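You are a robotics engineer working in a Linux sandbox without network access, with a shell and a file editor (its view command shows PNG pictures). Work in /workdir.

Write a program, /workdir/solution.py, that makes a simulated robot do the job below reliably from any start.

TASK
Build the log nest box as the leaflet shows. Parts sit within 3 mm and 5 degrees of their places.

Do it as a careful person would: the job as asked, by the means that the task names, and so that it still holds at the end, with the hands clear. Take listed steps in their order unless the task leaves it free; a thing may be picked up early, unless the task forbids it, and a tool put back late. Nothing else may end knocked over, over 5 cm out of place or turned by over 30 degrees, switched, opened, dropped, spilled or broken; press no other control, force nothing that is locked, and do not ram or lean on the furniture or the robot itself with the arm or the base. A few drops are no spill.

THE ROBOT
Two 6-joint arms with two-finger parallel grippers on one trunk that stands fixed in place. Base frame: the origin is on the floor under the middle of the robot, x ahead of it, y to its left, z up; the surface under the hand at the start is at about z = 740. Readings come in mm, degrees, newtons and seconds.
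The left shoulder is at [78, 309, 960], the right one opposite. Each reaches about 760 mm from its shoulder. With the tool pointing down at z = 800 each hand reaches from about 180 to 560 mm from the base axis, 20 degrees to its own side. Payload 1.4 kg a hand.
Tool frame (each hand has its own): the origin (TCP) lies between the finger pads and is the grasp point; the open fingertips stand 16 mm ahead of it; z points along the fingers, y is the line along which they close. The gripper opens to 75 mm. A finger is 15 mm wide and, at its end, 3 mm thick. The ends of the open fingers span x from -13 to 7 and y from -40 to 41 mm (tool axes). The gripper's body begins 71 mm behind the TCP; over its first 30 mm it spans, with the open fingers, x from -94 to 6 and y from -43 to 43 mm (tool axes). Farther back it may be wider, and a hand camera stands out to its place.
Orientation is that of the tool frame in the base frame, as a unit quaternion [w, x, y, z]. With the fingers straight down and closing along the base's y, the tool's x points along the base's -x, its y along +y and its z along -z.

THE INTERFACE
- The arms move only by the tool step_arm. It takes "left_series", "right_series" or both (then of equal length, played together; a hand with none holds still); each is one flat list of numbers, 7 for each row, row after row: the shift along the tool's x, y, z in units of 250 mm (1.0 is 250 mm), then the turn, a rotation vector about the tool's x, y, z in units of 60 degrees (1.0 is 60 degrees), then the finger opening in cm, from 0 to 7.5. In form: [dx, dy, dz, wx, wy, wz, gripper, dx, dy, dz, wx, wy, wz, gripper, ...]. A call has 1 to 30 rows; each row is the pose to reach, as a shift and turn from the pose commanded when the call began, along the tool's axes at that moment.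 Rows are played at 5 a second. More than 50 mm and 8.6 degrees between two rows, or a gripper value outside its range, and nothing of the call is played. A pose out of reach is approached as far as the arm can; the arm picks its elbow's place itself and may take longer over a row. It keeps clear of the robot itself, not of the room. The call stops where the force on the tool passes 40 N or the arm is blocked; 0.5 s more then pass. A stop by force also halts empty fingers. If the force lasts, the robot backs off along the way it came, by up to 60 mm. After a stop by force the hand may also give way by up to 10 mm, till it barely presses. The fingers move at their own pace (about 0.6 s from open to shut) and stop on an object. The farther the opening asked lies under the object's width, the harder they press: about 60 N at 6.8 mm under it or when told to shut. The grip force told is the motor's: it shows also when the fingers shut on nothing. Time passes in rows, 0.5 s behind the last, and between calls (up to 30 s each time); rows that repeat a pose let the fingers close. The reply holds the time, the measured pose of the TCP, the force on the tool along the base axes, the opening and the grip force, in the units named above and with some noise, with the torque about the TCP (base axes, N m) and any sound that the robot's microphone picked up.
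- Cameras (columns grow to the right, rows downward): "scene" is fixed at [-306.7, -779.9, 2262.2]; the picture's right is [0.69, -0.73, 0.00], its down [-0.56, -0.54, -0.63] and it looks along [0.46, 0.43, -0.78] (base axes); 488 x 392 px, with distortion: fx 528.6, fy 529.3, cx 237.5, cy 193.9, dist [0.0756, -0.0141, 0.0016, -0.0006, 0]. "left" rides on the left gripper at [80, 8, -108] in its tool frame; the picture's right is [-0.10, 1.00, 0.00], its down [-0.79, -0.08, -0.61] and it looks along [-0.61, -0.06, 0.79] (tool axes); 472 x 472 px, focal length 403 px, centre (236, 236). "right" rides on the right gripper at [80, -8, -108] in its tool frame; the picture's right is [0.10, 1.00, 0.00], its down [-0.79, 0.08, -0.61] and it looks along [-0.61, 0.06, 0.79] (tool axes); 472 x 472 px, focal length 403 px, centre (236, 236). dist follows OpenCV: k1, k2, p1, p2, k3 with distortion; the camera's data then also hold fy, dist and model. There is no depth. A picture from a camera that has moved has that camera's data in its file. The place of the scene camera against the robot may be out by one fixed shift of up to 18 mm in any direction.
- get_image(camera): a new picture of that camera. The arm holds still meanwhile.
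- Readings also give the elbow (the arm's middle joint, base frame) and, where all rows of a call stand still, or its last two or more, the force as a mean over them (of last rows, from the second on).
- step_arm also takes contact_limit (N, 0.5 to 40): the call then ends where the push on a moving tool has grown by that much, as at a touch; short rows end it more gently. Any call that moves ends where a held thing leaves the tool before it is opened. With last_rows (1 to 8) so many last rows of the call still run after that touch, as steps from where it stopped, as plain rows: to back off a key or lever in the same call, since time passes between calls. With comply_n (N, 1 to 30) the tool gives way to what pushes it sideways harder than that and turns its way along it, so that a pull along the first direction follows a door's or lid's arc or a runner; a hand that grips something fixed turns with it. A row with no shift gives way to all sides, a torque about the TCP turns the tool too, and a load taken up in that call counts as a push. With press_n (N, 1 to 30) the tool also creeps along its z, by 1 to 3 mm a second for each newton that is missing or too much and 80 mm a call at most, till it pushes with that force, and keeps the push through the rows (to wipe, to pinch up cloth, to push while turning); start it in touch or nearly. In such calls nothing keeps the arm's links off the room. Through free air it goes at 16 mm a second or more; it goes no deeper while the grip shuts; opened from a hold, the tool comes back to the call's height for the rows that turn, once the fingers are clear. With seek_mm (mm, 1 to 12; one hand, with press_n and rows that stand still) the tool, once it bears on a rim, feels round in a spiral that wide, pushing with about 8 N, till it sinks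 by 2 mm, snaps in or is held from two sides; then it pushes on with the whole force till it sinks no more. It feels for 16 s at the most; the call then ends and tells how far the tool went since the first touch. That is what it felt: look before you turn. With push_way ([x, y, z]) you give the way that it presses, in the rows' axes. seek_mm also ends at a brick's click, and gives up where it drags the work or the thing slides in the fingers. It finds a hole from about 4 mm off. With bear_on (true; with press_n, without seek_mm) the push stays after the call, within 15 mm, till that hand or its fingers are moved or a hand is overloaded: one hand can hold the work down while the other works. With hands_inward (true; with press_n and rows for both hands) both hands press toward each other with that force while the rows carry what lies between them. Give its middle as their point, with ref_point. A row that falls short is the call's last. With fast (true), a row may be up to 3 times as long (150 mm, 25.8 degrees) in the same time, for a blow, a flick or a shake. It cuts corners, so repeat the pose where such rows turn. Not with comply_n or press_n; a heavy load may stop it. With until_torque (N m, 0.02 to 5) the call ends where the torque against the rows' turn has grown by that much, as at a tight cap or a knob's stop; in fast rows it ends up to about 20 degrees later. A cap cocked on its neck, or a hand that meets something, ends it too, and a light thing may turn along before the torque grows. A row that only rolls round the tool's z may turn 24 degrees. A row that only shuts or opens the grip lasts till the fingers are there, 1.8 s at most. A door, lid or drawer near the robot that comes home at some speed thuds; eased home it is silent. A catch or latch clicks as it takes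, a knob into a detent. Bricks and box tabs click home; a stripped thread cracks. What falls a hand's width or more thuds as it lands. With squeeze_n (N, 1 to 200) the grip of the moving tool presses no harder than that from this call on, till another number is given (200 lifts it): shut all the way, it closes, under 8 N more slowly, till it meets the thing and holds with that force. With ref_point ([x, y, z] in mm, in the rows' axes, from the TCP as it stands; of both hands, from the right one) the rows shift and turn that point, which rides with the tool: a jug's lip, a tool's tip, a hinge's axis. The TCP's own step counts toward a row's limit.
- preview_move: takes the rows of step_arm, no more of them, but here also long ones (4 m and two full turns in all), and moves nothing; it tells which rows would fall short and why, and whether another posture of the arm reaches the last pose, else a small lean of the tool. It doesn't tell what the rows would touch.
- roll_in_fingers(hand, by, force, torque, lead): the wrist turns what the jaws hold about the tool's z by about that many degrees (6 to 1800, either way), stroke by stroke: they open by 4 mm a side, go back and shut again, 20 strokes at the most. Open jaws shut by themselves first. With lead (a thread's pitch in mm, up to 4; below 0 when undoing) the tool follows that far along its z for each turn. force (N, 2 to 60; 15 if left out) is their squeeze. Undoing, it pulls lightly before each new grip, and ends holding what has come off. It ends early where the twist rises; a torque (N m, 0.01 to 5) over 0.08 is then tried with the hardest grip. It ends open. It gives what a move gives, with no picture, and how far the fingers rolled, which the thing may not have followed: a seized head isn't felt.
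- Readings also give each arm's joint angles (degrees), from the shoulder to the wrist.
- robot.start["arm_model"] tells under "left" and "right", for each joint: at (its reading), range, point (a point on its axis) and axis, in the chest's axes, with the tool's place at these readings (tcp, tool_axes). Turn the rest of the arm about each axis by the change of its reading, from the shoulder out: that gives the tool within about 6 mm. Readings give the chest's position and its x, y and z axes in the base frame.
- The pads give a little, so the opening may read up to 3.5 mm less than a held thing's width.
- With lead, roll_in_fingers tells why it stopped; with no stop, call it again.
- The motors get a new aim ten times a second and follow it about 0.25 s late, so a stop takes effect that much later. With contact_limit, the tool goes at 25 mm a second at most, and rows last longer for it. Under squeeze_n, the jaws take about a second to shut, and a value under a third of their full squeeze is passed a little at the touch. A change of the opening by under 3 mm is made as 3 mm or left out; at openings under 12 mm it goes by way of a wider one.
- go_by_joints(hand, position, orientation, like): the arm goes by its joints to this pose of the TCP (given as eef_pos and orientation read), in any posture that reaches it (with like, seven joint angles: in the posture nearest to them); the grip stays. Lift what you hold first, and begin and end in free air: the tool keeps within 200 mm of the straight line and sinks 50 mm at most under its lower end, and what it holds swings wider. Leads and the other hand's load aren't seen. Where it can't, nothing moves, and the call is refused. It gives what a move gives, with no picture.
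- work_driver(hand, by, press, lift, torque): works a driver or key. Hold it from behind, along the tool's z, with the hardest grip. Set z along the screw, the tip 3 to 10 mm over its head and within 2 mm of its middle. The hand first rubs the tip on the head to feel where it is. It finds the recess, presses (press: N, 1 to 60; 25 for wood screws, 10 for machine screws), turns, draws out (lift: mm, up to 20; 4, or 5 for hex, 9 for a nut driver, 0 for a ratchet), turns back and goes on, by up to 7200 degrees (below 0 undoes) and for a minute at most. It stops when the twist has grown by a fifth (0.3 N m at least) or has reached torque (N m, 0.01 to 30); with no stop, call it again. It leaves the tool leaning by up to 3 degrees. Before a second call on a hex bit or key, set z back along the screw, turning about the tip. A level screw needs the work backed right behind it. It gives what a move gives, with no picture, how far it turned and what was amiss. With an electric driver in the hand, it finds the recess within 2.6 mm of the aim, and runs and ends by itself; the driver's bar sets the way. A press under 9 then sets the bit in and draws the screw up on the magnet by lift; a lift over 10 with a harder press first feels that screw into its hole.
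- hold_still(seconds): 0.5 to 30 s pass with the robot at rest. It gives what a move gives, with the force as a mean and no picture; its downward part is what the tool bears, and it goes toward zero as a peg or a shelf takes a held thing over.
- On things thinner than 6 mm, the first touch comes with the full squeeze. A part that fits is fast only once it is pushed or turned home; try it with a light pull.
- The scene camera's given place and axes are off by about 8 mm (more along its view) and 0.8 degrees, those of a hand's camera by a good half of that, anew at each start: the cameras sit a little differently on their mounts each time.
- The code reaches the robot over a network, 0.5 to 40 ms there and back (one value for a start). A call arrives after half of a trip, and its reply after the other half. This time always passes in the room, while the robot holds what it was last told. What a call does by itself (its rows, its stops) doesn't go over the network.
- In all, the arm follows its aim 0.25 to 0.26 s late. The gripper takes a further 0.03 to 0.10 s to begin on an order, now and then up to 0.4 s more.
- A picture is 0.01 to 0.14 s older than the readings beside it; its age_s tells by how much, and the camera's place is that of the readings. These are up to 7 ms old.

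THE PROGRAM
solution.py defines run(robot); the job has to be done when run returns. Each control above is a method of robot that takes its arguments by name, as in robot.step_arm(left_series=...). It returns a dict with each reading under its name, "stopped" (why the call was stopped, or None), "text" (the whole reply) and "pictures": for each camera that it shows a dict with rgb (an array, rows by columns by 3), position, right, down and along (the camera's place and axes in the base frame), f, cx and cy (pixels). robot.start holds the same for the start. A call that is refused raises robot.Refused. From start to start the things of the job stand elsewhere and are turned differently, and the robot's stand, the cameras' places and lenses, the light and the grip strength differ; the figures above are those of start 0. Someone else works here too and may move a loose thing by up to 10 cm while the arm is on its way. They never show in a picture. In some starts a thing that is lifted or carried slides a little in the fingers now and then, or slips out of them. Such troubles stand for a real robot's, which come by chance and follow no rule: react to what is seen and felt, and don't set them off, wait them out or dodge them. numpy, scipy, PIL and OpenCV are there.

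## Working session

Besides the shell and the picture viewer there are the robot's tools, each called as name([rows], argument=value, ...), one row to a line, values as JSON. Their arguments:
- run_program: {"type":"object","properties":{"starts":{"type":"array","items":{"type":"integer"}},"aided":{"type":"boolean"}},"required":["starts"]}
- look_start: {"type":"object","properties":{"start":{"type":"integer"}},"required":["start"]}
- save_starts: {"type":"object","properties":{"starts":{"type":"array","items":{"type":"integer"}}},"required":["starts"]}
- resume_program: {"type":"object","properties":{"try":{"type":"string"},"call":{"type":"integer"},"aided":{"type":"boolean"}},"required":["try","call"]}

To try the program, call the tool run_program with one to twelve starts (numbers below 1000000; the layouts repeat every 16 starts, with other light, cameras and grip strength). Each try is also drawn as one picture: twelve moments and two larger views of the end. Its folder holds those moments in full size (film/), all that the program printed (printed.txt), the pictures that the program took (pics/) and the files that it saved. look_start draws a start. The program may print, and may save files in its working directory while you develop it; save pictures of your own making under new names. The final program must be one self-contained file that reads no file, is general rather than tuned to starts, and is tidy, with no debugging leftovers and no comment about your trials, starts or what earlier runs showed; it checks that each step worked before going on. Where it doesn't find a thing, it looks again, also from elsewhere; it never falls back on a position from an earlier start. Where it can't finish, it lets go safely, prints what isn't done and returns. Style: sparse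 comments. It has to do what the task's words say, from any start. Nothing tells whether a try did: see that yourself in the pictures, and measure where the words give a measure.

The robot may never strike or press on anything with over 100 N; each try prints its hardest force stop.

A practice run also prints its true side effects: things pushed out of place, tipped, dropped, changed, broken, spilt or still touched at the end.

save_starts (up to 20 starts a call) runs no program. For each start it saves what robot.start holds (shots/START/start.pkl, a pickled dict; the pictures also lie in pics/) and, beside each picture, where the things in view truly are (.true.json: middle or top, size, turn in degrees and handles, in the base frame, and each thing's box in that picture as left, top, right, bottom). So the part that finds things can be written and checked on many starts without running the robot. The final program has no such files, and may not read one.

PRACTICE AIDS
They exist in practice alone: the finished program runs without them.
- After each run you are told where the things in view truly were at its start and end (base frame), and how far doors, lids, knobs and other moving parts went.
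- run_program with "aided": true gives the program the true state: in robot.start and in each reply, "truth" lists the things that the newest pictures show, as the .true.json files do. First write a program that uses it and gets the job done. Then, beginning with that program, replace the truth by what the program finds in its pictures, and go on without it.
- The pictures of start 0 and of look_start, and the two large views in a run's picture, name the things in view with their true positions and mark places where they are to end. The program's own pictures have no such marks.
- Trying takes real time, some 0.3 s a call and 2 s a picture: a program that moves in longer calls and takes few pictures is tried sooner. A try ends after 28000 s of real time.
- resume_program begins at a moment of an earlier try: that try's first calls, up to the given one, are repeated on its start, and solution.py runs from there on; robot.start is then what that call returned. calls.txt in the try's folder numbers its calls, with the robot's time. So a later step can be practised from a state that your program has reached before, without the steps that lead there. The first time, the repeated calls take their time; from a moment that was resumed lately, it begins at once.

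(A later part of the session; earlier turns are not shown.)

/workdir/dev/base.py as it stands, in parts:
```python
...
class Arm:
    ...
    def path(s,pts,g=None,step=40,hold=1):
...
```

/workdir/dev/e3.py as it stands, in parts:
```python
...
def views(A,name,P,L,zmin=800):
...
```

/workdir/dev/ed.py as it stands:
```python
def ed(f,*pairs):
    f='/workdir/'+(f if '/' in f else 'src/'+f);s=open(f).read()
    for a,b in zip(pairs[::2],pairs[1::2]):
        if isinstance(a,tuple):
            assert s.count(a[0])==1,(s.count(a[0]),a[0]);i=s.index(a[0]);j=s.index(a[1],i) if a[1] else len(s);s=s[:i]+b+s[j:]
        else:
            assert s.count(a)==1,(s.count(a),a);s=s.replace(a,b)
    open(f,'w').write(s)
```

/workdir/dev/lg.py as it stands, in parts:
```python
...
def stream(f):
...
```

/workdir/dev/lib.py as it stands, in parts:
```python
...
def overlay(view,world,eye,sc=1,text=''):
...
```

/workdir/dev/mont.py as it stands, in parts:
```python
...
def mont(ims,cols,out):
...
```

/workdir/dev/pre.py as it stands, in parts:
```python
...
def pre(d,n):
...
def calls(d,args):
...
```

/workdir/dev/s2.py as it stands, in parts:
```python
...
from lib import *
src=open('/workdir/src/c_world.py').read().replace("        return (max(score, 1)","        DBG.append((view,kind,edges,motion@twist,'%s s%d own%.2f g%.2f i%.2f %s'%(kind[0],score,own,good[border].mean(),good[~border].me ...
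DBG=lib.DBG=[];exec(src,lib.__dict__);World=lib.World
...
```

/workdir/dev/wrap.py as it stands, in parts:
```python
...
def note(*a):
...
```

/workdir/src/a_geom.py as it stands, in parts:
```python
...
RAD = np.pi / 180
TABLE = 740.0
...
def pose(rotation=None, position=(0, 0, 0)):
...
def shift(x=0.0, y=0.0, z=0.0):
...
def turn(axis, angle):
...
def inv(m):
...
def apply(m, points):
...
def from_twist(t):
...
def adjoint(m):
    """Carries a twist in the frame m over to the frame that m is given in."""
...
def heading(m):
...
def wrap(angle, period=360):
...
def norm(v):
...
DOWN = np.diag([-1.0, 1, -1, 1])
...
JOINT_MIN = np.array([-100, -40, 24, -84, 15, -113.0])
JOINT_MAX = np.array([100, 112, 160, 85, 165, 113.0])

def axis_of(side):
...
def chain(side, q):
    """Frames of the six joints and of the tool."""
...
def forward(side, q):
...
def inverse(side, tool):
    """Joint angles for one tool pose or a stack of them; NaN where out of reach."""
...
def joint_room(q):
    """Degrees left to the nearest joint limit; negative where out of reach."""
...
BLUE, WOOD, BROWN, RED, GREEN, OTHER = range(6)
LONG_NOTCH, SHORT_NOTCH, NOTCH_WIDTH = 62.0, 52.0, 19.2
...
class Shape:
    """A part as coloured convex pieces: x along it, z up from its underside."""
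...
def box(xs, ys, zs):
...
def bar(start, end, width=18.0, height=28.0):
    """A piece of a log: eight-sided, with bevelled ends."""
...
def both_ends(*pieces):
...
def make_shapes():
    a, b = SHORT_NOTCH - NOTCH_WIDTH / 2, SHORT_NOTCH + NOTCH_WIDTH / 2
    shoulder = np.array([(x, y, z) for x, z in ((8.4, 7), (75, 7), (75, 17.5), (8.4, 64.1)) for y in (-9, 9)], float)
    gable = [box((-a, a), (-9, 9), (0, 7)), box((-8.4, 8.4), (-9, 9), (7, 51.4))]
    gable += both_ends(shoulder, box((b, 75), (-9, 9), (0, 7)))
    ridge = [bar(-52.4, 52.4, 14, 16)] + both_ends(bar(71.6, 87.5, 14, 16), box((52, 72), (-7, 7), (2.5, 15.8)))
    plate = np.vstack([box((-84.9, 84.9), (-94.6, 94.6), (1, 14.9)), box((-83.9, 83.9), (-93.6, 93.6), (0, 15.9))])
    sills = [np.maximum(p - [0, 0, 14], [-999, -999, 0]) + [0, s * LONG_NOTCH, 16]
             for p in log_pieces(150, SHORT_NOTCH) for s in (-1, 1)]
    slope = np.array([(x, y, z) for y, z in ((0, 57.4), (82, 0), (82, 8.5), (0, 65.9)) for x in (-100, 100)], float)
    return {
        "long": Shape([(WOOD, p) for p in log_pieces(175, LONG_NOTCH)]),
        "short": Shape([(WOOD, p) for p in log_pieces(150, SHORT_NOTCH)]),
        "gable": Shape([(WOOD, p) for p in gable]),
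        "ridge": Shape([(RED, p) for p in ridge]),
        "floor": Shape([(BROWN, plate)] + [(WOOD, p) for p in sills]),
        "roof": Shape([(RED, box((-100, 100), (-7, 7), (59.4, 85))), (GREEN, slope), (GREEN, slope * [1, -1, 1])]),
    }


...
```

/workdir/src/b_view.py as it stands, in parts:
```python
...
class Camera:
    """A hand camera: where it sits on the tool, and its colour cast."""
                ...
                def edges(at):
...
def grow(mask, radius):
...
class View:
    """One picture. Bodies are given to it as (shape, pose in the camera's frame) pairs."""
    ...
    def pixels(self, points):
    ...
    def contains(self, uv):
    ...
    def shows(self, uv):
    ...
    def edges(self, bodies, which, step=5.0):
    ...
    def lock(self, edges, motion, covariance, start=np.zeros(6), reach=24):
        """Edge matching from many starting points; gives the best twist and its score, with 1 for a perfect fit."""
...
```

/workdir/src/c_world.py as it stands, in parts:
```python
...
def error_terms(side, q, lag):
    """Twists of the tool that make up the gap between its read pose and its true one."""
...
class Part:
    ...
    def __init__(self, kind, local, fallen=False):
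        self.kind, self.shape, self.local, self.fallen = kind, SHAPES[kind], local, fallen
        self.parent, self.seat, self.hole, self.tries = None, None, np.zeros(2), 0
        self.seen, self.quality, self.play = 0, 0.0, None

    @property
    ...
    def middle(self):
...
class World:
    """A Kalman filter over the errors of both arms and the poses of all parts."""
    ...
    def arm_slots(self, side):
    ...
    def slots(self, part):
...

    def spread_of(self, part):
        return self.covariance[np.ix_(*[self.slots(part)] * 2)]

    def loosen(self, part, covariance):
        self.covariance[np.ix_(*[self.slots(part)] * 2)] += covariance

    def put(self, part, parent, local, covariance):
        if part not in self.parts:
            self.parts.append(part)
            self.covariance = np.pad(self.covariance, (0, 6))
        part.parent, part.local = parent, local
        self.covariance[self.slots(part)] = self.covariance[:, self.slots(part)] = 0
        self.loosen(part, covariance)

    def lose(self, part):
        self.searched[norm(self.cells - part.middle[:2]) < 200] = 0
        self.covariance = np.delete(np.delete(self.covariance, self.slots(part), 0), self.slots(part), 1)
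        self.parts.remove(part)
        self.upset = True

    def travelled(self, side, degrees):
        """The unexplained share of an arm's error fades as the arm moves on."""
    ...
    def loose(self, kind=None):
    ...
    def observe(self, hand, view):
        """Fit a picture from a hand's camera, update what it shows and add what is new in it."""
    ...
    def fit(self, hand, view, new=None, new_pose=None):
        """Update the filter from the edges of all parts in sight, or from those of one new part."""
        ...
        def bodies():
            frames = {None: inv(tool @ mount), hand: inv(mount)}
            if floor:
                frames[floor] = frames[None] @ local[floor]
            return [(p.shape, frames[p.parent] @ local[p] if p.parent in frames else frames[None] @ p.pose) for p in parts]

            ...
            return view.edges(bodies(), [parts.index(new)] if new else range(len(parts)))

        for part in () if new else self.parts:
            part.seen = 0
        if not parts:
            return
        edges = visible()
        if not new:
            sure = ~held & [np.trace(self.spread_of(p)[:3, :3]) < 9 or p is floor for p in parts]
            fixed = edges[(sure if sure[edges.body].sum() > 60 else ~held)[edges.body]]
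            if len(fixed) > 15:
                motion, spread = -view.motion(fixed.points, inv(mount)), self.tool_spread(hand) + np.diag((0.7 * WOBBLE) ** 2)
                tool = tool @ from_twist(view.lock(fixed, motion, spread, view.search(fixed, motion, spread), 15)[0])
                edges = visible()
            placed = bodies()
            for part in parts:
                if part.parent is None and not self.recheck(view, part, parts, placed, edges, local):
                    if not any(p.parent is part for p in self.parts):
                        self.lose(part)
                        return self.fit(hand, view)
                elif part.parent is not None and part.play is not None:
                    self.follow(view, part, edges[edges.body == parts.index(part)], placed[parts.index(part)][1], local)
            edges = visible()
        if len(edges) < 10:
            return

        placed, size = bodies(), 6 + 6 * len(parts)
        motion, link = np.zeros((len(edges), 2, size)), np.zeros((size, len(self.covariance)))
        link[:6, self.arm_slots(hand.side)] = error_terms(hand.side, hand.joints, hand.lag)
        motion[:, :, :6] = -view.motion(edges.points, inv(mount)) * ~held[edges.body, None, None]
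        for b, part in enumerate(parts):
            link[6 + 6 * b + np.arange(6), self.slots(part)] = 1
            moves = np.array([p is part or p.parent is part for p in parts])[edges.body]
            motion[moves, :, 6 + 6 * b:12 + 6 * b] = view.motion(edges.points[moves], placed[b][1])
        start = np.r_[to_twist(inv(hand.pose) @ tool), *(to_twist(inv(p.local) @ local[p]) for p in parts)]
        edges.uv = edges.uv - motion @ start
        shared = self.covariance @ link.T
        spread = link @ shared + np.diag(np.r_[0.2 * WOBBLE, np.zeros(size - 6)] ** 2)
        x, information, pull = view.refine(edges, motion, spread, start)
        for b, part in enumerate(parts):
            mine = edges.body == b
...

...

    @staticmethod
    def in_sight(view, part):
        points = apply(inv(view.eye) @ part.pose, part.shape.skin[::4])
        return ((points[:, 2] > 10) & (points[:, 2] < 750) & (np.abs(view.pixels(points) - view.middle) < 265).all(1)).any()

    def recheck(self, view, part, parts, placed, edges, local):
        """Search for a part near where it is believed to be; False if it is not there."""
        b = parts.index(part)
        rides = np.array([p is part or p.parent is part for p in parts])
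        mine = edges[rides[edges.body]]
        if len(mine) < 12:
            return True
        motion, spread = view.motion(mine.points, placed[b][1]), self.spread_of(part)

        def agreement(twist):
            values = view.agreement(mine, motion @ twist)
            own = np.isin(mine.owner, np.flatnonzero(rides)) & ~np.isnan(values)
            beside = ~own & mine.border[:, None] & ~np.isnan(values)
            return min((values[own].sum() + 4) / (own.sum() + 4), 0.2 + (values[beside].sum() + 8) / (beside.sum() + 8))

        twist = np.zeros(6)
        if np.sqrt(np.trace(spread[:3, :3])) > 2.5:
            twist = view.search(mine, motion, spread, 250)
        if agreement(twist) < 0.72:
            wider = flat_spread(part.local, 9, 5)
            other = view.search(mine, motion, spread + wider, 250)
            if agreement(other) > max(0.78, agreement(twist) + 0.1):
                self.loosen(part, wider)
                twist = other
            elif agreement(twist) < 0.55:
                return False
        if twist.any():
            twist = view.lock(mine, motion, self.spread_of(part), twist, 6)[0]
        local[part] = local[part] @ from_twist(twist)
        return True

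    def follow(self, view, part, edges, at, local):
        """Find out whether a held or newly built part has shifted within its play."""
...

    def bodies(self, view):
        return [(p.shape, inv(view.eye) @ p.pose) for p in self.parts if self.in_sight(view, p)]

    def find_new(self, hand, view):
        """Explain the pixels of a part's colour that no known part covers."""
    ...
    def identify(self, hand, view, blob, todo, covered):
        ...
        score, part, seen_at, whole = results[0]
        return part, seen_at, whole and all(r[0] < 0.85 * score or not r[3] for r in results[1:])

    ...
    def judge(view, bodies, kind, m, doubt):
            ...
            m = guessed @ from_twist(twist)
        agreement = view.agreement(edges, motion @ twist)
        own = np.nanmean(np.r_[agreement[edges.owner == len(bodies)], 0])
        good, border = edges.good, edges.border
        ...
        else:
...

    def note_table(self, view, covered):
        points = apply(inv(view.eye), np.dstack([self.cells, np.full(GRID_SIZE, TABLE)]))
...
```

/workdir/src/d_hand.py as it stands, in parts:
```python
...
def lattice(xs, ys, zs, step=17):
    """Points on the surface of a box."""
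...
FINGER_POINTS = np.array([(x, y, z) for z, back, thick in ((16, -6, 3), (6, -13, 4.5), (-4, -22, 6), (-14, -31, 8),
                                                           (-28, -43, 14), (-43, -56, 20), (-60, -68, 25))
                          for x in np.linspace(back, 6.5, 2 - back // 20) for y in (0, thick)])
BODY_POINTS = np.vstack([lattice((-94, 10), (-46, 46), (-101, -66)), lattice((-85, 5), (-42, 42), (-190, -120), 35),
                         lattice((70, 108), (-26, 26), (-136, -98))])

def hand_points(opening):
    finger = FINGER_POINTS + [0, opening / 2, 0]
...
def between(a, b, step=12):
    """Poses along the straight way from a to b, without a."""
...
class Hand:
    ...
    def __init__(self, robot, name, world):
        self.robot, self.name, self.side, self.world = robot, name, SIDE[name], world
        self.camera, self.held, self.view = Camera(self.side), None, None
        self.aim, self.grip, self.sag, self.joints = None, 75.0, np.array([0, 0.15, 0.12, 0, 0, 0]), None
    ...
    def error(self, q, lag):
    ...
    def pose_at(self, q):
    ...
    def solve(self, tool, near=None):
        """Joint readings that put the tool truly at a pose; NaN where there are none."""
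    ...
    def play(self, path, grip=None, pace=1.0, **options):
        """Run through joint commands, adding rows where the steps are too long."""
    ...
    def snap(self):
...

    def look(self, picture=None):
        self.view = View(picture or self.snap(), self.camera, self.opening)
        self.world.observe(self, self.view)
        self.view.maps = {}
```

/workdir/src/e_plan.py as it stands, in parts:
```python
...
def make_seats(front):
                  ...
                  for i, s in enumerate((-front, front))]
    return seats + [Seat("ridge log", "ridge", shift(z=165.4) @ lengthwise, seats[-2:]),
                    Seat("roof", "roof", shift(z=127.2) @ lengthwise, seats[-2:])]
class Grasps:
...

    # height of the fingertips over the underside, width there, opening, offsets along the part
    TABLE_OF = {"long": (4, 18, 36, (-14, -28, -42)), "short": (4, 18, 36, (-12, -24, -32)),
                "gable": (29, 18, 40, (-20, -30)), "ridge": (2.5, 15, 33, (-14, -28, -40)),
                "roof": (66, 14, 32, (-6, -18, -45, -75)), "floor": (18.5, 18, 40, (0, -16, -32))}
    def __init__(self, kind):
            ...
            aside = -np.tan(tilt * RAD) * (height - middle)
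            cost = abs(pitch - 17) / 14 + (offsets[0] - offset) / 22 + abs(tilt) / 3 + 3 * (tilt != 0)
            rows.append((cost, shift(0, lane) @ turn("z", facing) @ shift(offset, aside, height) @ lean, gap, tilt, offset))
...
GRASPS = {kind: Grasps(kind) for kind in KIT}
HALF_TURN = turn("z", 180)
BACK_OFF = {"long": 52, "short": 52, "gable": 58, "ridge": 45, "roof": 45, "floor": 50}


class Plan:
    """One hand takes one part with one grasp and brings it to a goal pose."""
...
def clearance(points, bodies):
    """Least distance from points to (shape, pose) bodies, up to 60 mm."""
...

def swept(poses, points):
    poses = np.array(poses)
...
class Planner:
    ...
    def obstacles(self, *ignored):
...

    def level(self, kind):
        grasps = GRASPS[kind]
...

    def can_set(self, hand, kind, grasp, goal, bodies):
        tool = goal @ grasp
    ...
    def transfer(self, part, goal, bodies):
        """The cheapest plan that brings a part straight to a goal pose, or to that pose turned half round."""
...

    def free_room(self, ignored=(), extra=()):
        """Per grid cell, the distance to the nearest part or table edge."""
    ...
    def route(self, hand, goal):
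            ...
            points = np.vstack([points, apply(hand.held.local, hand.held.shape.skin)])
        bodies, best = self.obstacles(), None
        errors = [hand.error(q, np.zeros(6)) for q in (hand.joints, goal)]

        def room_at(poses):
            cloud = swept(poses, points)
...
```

View /workdir/v/a.png

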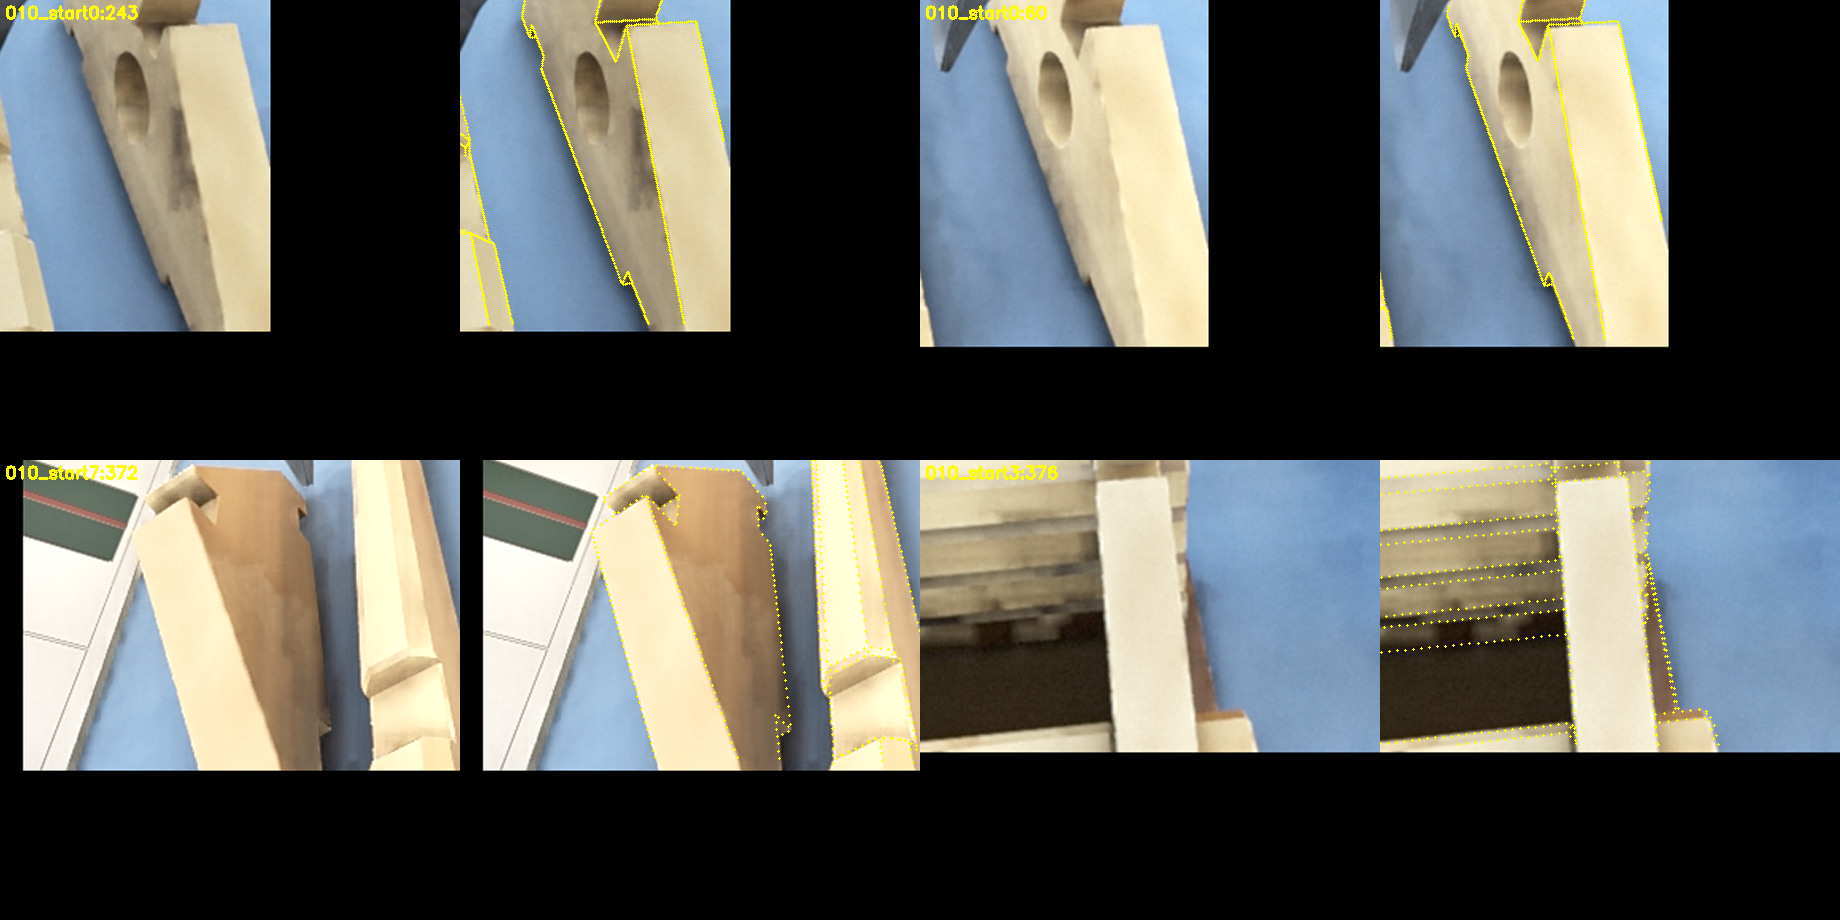

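```bash
cd /workdir && python3 - <<'E'
import sys;sys.path.insert(0,'dev')
from ed import ed
ed('a_geom.py',"((8.4, 7), (75, 7), (75, 17.5), (8.4, 64.1))","((8.7, 7), (75, 7), (75, 17.6), (8.7, 64.3))",
"box((-8.4, 8.4), (-9, 9), (7, 51.4))]","box((-8.7, 8.7), (-9, 9), (7, 51.2))]","box((b, 75), (-9, 9), (0, 7)))","box((b + 0.6, 75), (-9, 9), (0, 7)))",
"[bar(-52.4, 52.4, 14, 16)] + both_ends(bar(71.6, 87.5, 14, 16), box((52, 72), (-7, 7), (2.5, 15.8)))","[bar(-52.4, 52.4, 14, 17.6)] + both_ends(bar(71.6, 87.5, 14, 17.6), box((52, 72), (-7, 7), (7.4, 17.6)))",
"((0, 57.4), (82, 0), (82, 8.5), (0, 65.9))","((0, 57.6), (82, 0), (82, 8.7), (0, 65.9))","(-7, 7), (59.4, 85)","(-6.9, 6.9), (59.4, 84.8)",
"JOINT_MAX = np.array([100,","JOINT_MAX = np.array([68,")
ed('e_plan.py',"shift(z=165.4)","shift(z=157.9)",'"ridge": (2.5, 15, 33','"ridge": (2.5, 14, 33')
ed('c_world.py',("        agreement = view.agreement(edges, motion @ twist)\n        own = np.nanmean","    def note_table"),
'''        agreement, good, border = view.agreement(edges, motion @ twist), edges.good, edges.border
        own = np.nanmean(np.r_[agreement[edges.owner == len(bodies)], 0])
        beside = np.nanmean(np.r_[agreement[edges.owner != len(bodies)], 0])
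        score = (good[border].sum() - 2 * (~good[border]).sum()) + 0.5 * (good[~border].sum() - (~good[~border]).sum())
        if kind in ("floor", "roof", "gable"):
            ends = good[border].sum() > 50 and min((good & (edges.lengthwise == w)).sum() for w in (True, False)) > 8
        else:
            tips = [border & ~edges.lengthwise & (s * edges.local[:, 0] > shape.size[0] / 2 - 2) for s in (-1, 1)]
            ends = all((good & (agreement > 0.45).all(1))[tip].sum() >= max(2, 0.5 * tip.sum()) for tip in tips)
        whole = ends and own > 0.8 and beside > 0.72 and good[border].mean() > 0.78 and good[border].sum() > 35
        'DBG' in globals() and DBG.append((kind, own, beside, good[border].sum(), good[border].mean(), good[~border].mean() if (~border).any() else 0, score, ends))  #D
        return (max(score, 1) if own > 0.7 and beside > 0.55 else 0), m, whole

''')
E
cat > dev/bid.py <<'E'
# identification benchmark: strip loose parts from views and find them again
import sys;sys.path.insert(0,'/workdir/dev')
from pre import *
from lg import stream
lib.note=lambda *a:0;step=int(sys.argv[1]);R=[]
for d in sys.argv[2:]:
    V={v[0]:v for v in stream(d+'/views.pkl')}
    allp={(k,*(m[:2,3]/8).round()):(k,m) for v in V.values() for k,m,f,par,q in v[4] if par=='NoneType' and q>.85 and not f}
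    for n in list(calls(d,['0-9999']))[::step]:
        h,pic=pre(d,n);w=h.world;v=View(pic,h.camera,h.opening);w.fit(h,v);gone=[p for p in w.loose() if not any(q.parent is p for q in w.parts)]
        vis=[p for p in gone if v.shows(v.pixels(apply(inv(v.eye)@p.pose,p.shape.skin))).mean()>.97 and 80<apply(inv(v.eye),p.middle)[2]<480 and p.quality>.6]
        for p in gone: w.lose(p)
        w.upset='UP' in os.environ;old=list(w.parts);lib.DBG=[];w.find_new(h,v);new=[p for p in w.parts if p not in old]
        same=lambda p,k,m:k==p.kind and norm(m[:2,3]-p.pose[:2,3])<14 and abs(wrap(heading(m)-heading(p.pose),180))<8 and not p.fallen
        fp=[p for p in new if not any(same(p,k,m) for k,m in allp.values())];ms=[p for p in vis if not any(same(q,p.kind,p.pose) for q in new)]
        R+=[(p.kind,'ok') for p in new if p not in fp]+[(p.kind,'FP') for p in fp]+[(p.kind,'miss') for p in ms]
        if fp: print(d[5:],n,'FP',[(p.kind,p.fallen,p.middle[:2].round()) for p in fp])
        if ms and 'MS' in os.environ: print(d[5:],n,'miss',[(p.kind,p.middle[:2].round()) for p in ms])
import collections;print(sorted(collections.Counter(R).items()))
E
grep -h holes runs/010*/notes.txt | awk '{$1="";print}' | uniq | cut -c1-110; export OPENBLAS_NUM_THREADS=1; (python3 dev/bid.py 4 runs/010_start{0,1,3} > /tmp/b1 2>&1 &  python3 dev/bid.py 4 runs/010_start{4,6,7} >/tmp/b2 2>&1; wait); cat /tmp/b1 /tmp/b2
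```

```text
 holes [0.6218550544528029, 0.05138621214877651] [6.649048199916493, 7.025580185898273]
 holes [0.35342544880199045, 0.03148488585072936, 0.0, 0.0, 0.0] [2.2746871046315347, 0.6657193562336539, 0.0,
 holes [0.4937076100361822, 0.06227845036299524] [6.848046734588418, 9.036177883499235]
 holes [0.4937076100361822, 0.060450497160262406] [6.848046734588418, 9.561755414219556]
010_start0 329 FP [('gable', False, array([486., 274.]))]
010_start1 4 FP [('gable', False, array([565., 393.]))]
010_start1 13 FP [('short', False, array([ 447., -345.]))]
010_start1 31 FP [('short', False, array([ 445., -343.]))]
010_start1 49 FP [('short', False, array([ 446., -343.]))]
010_start1 326 FP [('short', False, array([ 446., -342.]))]
010_start1 354 FP [('short', False, array([ 446., -342.]))]
010_start1 362 FP [('short', False, array([ 446., -342.]))]
[(('floor', 'ok'), 10), (('gable', 'FP'), 2), (('gable', 'miss'), 3), (('gable', 'ok'), 6), (('long', 'miss'), 2), (('long', 'ok'), 18), (('ridge', 'miss'), 1), (('ridge', 'ok'), 2), (('roof', 'ok'), 4), (('short', 'FP'), 6), (('short', 'ok'), 24)]
010_start6 234 FP [('short', False, array([ 334., -345.]))]
[(('floor', 'ok'), 7), (('gable', 'miss'), 2), (('gable', 'ok'), 11), (('long', 'miss'), 3), (('long', 'ok'), 23), (('ridge', 'ok'), 2), (('roof', 'ok'), 8), (('short', 'FP'), 1), (('short', 'ok'), 19)]
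```

```bash
cd /workdir && cat > dev/idn.py <<'E'
import sys;sys.path.insert(0,'/workdir/dev')
from pre import *
d=sys.argv[1];ims=[]
for n in calls(d,sys.argv[2:]):
    h,pic=pre(d,n);w=h.world;v=View(pic,h.camera,h.opening);w.fit(h,v);w.leads=[]
    for p in w.loose():
        if 'keep' not in sys.argv and not any(q.parent is p for q in w.parts): w.lose(p)
    w.upset='upset' in sys.argv;old=list(w.parts);lib.DBG=[];w.find_new(h,v)
    for r in lib.DBG: print(n,r[0],'own %.2f beside %.2f n %d good %.2f inner %.2f score %.0f'%r[1:7],r[7])
    w2=World();w2.parts=[p for p in w.parts if p not in old]+w.leads;print([(p.kind,p.fallen,p in w.parts) for p in w2.parts]);ims.append(overlay(v,w2,v.eye,1.3))
mont(ims,min(3,len(ims)),'/workdir/v/a.png')
E
python3 dev/idn.py runs/010_start0 329; python3 dev/pre.py runs/010_start4 109 320
```

```text
329 long own 0.94 beside 0.91 n 228 good 0.85 inner 0.47 score 142 False
329 short own 0.99 beside 0.86 n 227 good 0.87 inner 0.50 score 161 False
329 gable own 0.88 beside 0.95 n 305 good 0.83 inner 0.33 score 178 True
329 long own 0.99 beside 0.84 n 43 good 0.93 inner 0.58 score 43 False
329 short own 0.99 beside 0.89 n 50 good 0.93 inner 0.71 score 56 False
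329 gable own 0.45 beside 0.92 n 15 good 0.14 inner 0.05 score -188 False
[('gable', False, True), ('short', False, False)]
109 t 0.2 q 0.95 tool [-1.7  0.7  0.3 -0.2  0.1  0.1]
320 t 0.3 q 0.97 tool [ 0.4  0.6  0.3 -0.1 -0.2 -0. ] -long[721.  67.]
```

```bash
cd /workdir && python3 dev/vw.py runs/010_start0 2 1 329 both; cp v/a.png v/b.png;  python3 dev/vw.py runs/010_start4 4 1 105-109 307 320; python3 -c "
import cv2,numpy as np
a=cv2.imread('v/a.png');b=cv2.imread('v/b.png');b=np.pad(b,((0,0),(0,a.shape[1]-b.shape[1]),(0,0)));cv2.imwrite('v/a.png',np.vstack([b,a]))"
```

```text
(no output)
```

View /workdir/v/a.png

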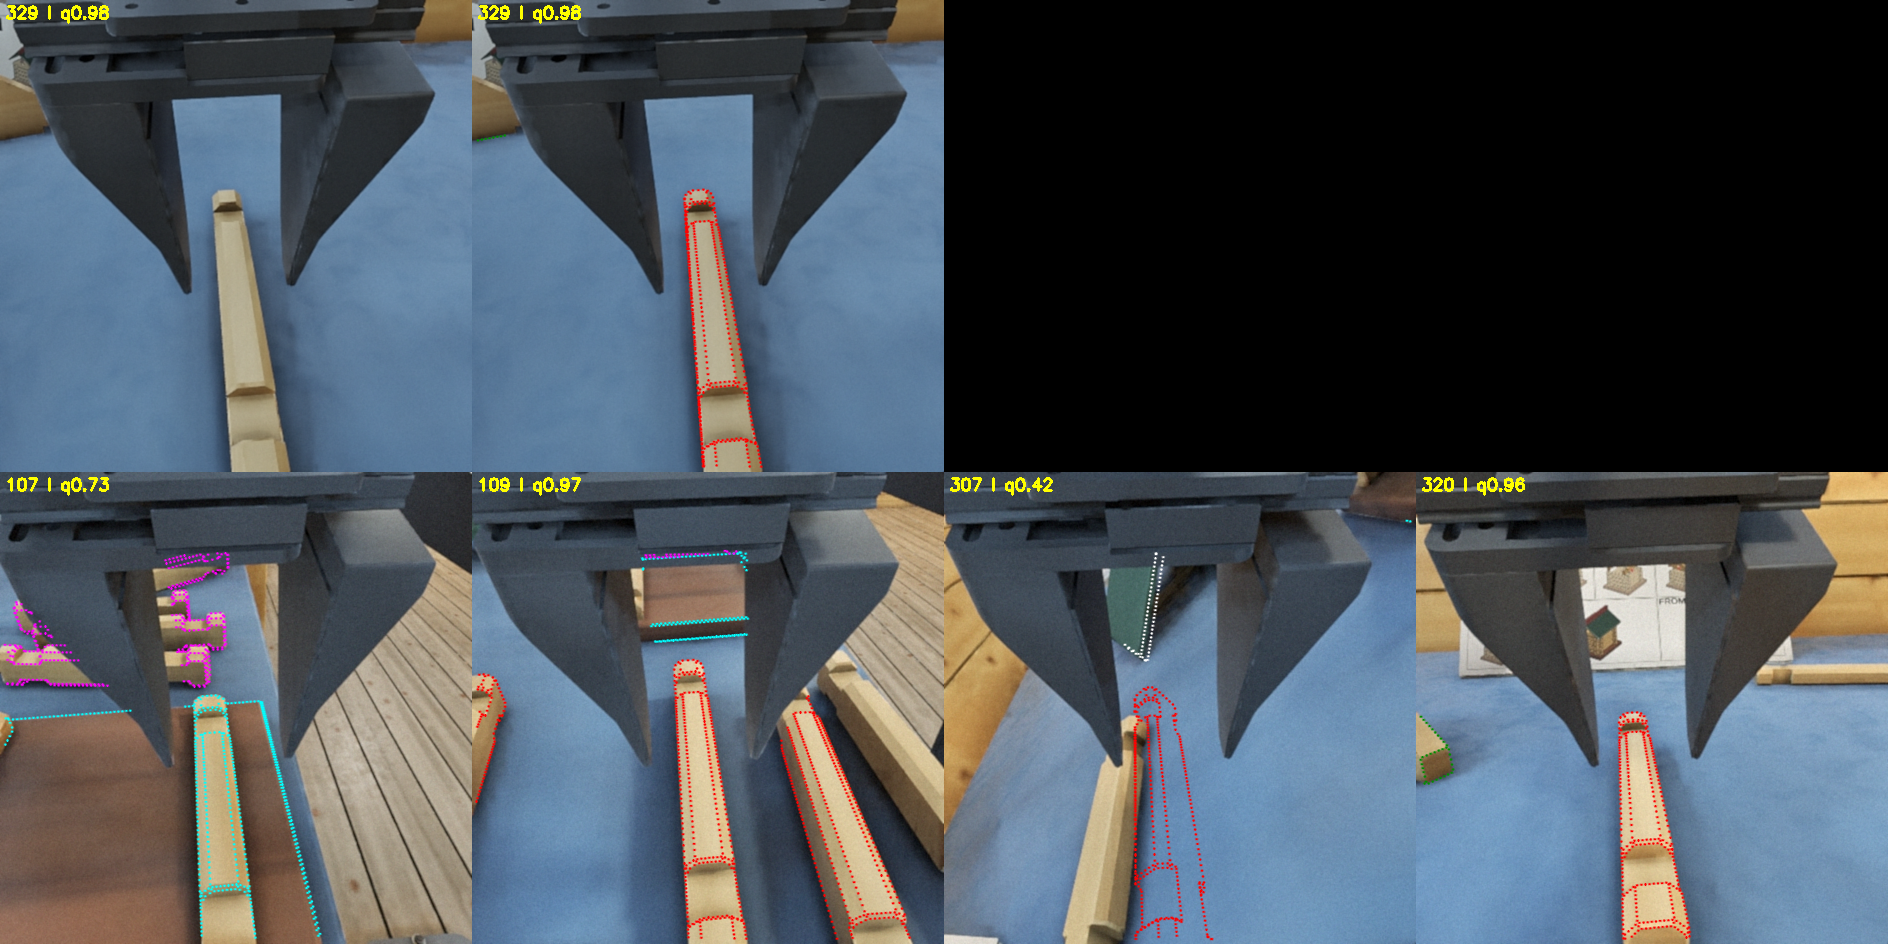

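```bash
cd /workdir && python3 - <<'E'
import sys;sys.path.insert(0,'dev')
from ed import ed
ed('c_world.py',
"""        if kind in ("floor", "roof", "gable"):
            ends = good[border].sum() > 50 and min((good & (edges.lengthwise == w)).sum() for w in (True, False)) > 8
""","""        if kind in ("floor", "roof", "gable"):
            eye = inv(back @ m)[:3, 3]
            side_on = abs(eye[1]) > 0.2 * norm(eye) and view.contains(view.pixels(apply(back @ m, shape.skin))).mean() > 0.9
            ends = (good[border].sum() > 50 and min((good & (edges.lengthwise == w)).sum() for w in (True, False)) > 8
                    and (side_on or kind != "gable"))
""",
"all(r[0] < 0.85 * score or not r[3] for r in results[1:])","all(r[0] < 0.85 * score or not (r[3] or part.kind == \"gable\") for r in results[1:])",
("    def spread_of(self, part):","    def loosen("),
'''    def link_of(self, part, hand):
        """How the filter's state moves a part in the eyes of a hand's camera, leaving out that hand's own error."""
        link, holder = np.zeros((6, len(self.covariance))), part.parent
        link[np.arange(6), self.slots(part)] = 1
        if holder is not hand and isinstance(holder, Hand):
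            link[:, self.arm_slots(holder.side)] = adjoint(inv(part.local)) @ error_terms(holder.side, holder.joints, holder.lag)
        return link

    def spread_of(self, part, hand=None):
        link = self.link_of(part, hand)
        return link @ self.covariance @ link.T

''',
"frames[p.parent] @ local[p] if p.parent in frames else frames[None] @ p.pose) for p in parts]","(frames[p.parent] if p.parent in frames else frames[None] @ p.parent.pose) @ local[p]) for p in parts]",
"            link[6 + 6 * b + np.arange(6), self.slots(part)] = 1\n","            link[6 + 6 * b:12 + 6 * b] = self.link_of(part, hand)\n",
"""            sure = ~held & [np.trace(self.spread_of(p)[:3, :3]) < 9 or p is floor for p in parts]
""","""            sure = ~held & [p.play is None and np.trace(self.spread_of(p)[:3, :3]) < 9 or p is floor for p in parts]
""",
"""                elif part.parent is not None and part.play is not None:
                    self.follow(view, part, edges[edges.body == parts.index(part)], placed[parts.index(part)][1], local)
""","""                elif part.play is not None:
                    b = parts.index(part)
                    local[part] = local[part] @ self.follow(hand, view, part, edges[edges.body == b], placed[b][1])
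""",
("    def follow(self","    def bodies(self"),
'''    def follow(self, hand, view, part, edges, at):
        """The shift of a held or newly built part, which may have slipped within its play."""
        if len(edges) < 20:
            return np.eye(4)
        motion, spread = view.motion(edges.points, at), self.spread_of(part, hand)
        twist, stayed = view.lock(edges, motion, spread, reach=int(np.clip(5 * np.sqrt(np.trace(spread[:3, :3])), 9, 24)))
        other, slipped = view.lock(edges, motion, spread + part.play, reach=30)
        note('follow', part.kind, '%.2f %.2f' % (stayed, slipped), twist, other) if slipped > stayed + 0.03 else 0  #D
        if slipped > stayed + 0.05:
            self.loosen(part, part.play / 4 + np.outer(other, other))
        return from_twist(other if slipped > stayed + 0.05 else twist)

''',
"        part.parent, part.local = parent, local\n","        part.parent, part.local, part.play = parent, local, play\n",
"    def put(self, part, parent, local, covariance):","    def put(self, part, parent, local, covariance, play=None):",
"        self.seen, self.quality, self.play = 0, 0.0, None\n","        self.seen, self.quality, self.play, self.shunned, self.handy = 0, 0.0, None, [], False\n",
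"""        self.parts.remove(part)
""","""        self.parts.remove(part)
        if part.seat:
            part.seat.part = None
""",
)
ed('d_hand.py',
("    def look(self, picture=None):","\n\n"+"") ,"""    def look(self, picture=None):
        self.view = View(picture or self.snap(), self.camera, self.opening)
        if np.abs(self.other.joints - self.other.home).max() > 5:
            self.view.hidden |= self.other.covers(self.view, self.pose @ self.camera.mount)
        self.world.observe(self, self.view)
        self.view.maps = {}

    def covers(self, view, eye):
        \"\"\"The pixels of another camera's picture that this gripper and wrist cover.\"\"\"
        finger, mask = FINGER_POINTS + [0, self.opening / 2, 0], np.zeros(view.colour.shape, np.uint8)
        for points in (finger, finger * [1, -1, 1], *BODY_PIECES):
            points = apply(inv(eye) @ self.pose, points)
            if points[:, 2].min() > 20:
                cv2.fillConvexPoly(mask, cv2.convexHull(view.pixels(points).round().astype(np.int32)), 1)
        return grow(mask, 5)""",
("BODY_POINTS = np.vstack([lattice","def hand_points"),
"""BODY_PIECES = (lattice((-94, 10), (-46, 46), (-101, -66)), lattice((-85, 5), (-42, 42), (-190, -120), 35),
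               lattice((70, 108), (-26, 26), (-136, -98)))
BODY_POINTS = np.vstack(BODY_PIECES)


""",
"self.camera, self.held, self.view = Camera(self.side), None, None","self.camera, self.held, self.view, self.other = Camera(self.side), None, None, None",
)
ed('e_plan.py',
("    # height of the fingertips","            cost = abs(pitch"),
'''    # heights of the fingertips and of the part's top there, its width, the opening, offsets along the part, most tilt
    SIZES = {"long": (4, 24, 18, 36, (-14, -28, -42), 46), "short": (4, 24, 18, 36, (-12, -24, -32), 46),
             "gable": (29, 58, 18, 40, (-20, -30), 58), "ridge": (2.5, 14, 14, 33, (-14, -28, -40), 46),
             "roof": (66, 85, 14, 32, (-6, -18, -45, -80), 52), "floor": (18.5, 30, 18, 40, (0, -16, -32), 40)}

    def __init__(self, kind):
        tips, top, self.width, opening, offsets, most = self.SIZES[kind]
        rows = []
        for lane, facing, offset, pitch, tilt in itertools.product(
                (-LONG_NOTCH, LONG_NOTCH) if kind == "floor" else (0,), (0, 180), offsets,
                (-10, 0, 8, 15, 21, 27, 33, 39, 45), (0, *np.outer((8, 15, *range(22, most + 1, 6)), (1, -1)).ravel())):
            lean, low = turn("x", tilt) @ turn("y", -pitch) @ DOWN, tips - (1 + abs(tilt) / 8) * (tilt != 0)
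            span = top - max(low, min(tips, 4))
            gap = opening if tilt == 0 else self.width * np.cos(tilt * RAD) + span * abs(np.sin(tilt * RAD)) + 9
            height = low - apply(lean, box((-6.2, 6.2), (-gap / 2 - 3, gap / 2 + 3), (16.2,)))[:, 2].min()
            aside = -np.tan(tilt * RAD) * (height - top + span / 2)
''',
"cost = abs(pitch - 17) / 14 +","cost = abs(pitch - 17) / 14 + 2 * (pitch > 40) +",
("    @staticmethod\n    def reaches(","    def level(self"),
'''    @staticmethod
    def reaches(hand, tools, room):
        """Which of many nearby tool poses a hand reaches, allowing for its error about there."""
        raw = inverse(hand.side, tools)
        fine = joint_room(raw) > -12
        sample = raw[fine.argmax()] if fine.any() else hand.joints
        tools = forward(hand.side, sample) @ inv(hand.pose_at(sample)) @ tools
        return (joint_room(inverse(hand.side, tools)) > room - 4) & clear_of_trunk(hand.side, tools)

    def can_work(self, hand, tool, away, opening, bodies, room):
        """Whether a hand can come to a pose from a pose farther away without touching anything."""
        ends = np.array([hand.solve(tool), hand.solve(away)])
        if (joint_room(ends) < [room, 2]).any() or not all(clear_of_trunk(hand.side, forward(hand.side, q)) for q in ends):
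            return False
        points, elbow, wrist = swept([away, *between(away, tool, 18)], hand_points(opening)), *chain(hand.side, ends[0])[2:4]
        body = points[:, -len(BODY_POINTS):]
        return (clearance(points, bodies) > 2.5 and clearance(body, bodies) > 9 and body[..., 2].min() > TABLE + 10 and
                clearance(np.linspace(elbow[:3, 3], wrist[:3, 3], 9), bodies) > 55)

    def takes(self, hand, part, bodies=None, at=None, allowed=True):
        """Plans for taking a part, cheapest first."""
        grasps, built = GRASPS[part.kind], isinstance(part.parent, Part) and at is None
        for other, tool in part.shunned if at is None else ():
            allowed = allowed & ((other is not hand) | (np.abs(grasps.tool - tool)[:, :3] * [1, 1, 1, 0.01] > 0.13).any((1, 2)))
        at = part.pose if at is None else at
        bodies = self.obstacles(part) if bodies is None else bodies
        if built:
            bodies = [b for b in bodies if norm(apply(inv(b[1]), part.middle)[:2]) > 12]
        options = np.flatnonzero(self.reaches(hand, at @ grasps.tool, 5) & allowed)
        for i in np.r_[options[:40], options[40::max(1, len(options) // 40)]]:
            tool = at @ grasps.tool[i]
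            away = shift(z=BACK_OFF[part.kind]) @ tool if built else tool @ shift(z=-BACK_OFF[part.kind])
            if self.can_work(hand, tool, away, grasps.opening[i], bodies, 5):
                yield Plan(hand, part, i, grasps.cost[i])

''',
("    def can_set(self","    def free_room("),
'''    def transfer(self, part, goal, at_goal, at=None, at_start=None, room=7):
        """The cheapest plan that brings a part straight to a goal pose, or to that pose turned half round."""
        best, grasps = None, GRASPS[part.kind]
        for hand, end in itertools.product(self.hands, (goal, goal @ HALF_TURN)):
            allowed = self.level(part.kind) & self.reaches(hand, end @ grasps.tool, room)
            for plan in self.takes(hand, part, at_start, at, allowed) if allowed.any() else ():
                tool = end @ plan.tool
                if self.can_work(hand, tool, shift(z=38) @ tool, grasps.width + 12, at_goal, room):
                    plan.goal, plan.cost = end, plan.cost + abs(hand.solve(tool)[5]) / 90
                    best = plan if best is None or plan.cost < best.cost else best
                    break
        return best

''',
"""def swept(poses""",'''def clear_of_trunk(side, tools):
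    """Whether the wrist and the camera keep off the plate that carries the arms."""
    wrist, camera = (tools[..., :3, :] @ [x, 0, z, 1] for x, z in ((-44, -100), (90, -115)))
    return ((wrist[..., 0] > np.interp(wrist[..., 2], (890, 950, 1000), (244, 230, 150))) & (tools[..., 1, 3] * side > -170) &
            (camera[..., 0] > np.interp(camera[..., 2], (875, 900), (186, 90))) &
            ((norm((camera - axis_of(side))[..., :2]) > 128) | (camera[..., 2] > 1030)))


def swept(poses''',
"""        bodies, best = self.obstacles(), None
""","""        bodies, best = self.obstacles(), None
        if np.abs(hand.other.joints - hand.other.home).max() > 5:
            bodies += [(GRIPPER, hand.other.pose)] + [(p.shape, p.pose) for p in [hand.other.held] if p]
""",
"HALF_TURN = turn(\"z\", 180)\n","HALF_TURN = turn(\"z\", 180)\nGRIPPER = Shape([(OTHER, hand_points(40))])\n",
)
E
tail -8 src/d_hand.py; grep -n "can_set" src/*.py
```

```text
        finger, mask = FINGER_POINTS + [0, self.opening / 2, 0], np.zeros(view.colour.shape, np.uint8)
        for points in (finger, finger * [1, -1, 1], *BODY_PIECES):
            points = apply(inv(eye) @ self.pose, points)
            if points[:, 2].min() > 20:
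                cv2.fillConvexPoly(mask, cv2.convexHull(view.pixels(points).round().astype(np.int32)), 1)
        return grow(mask, 5)
```

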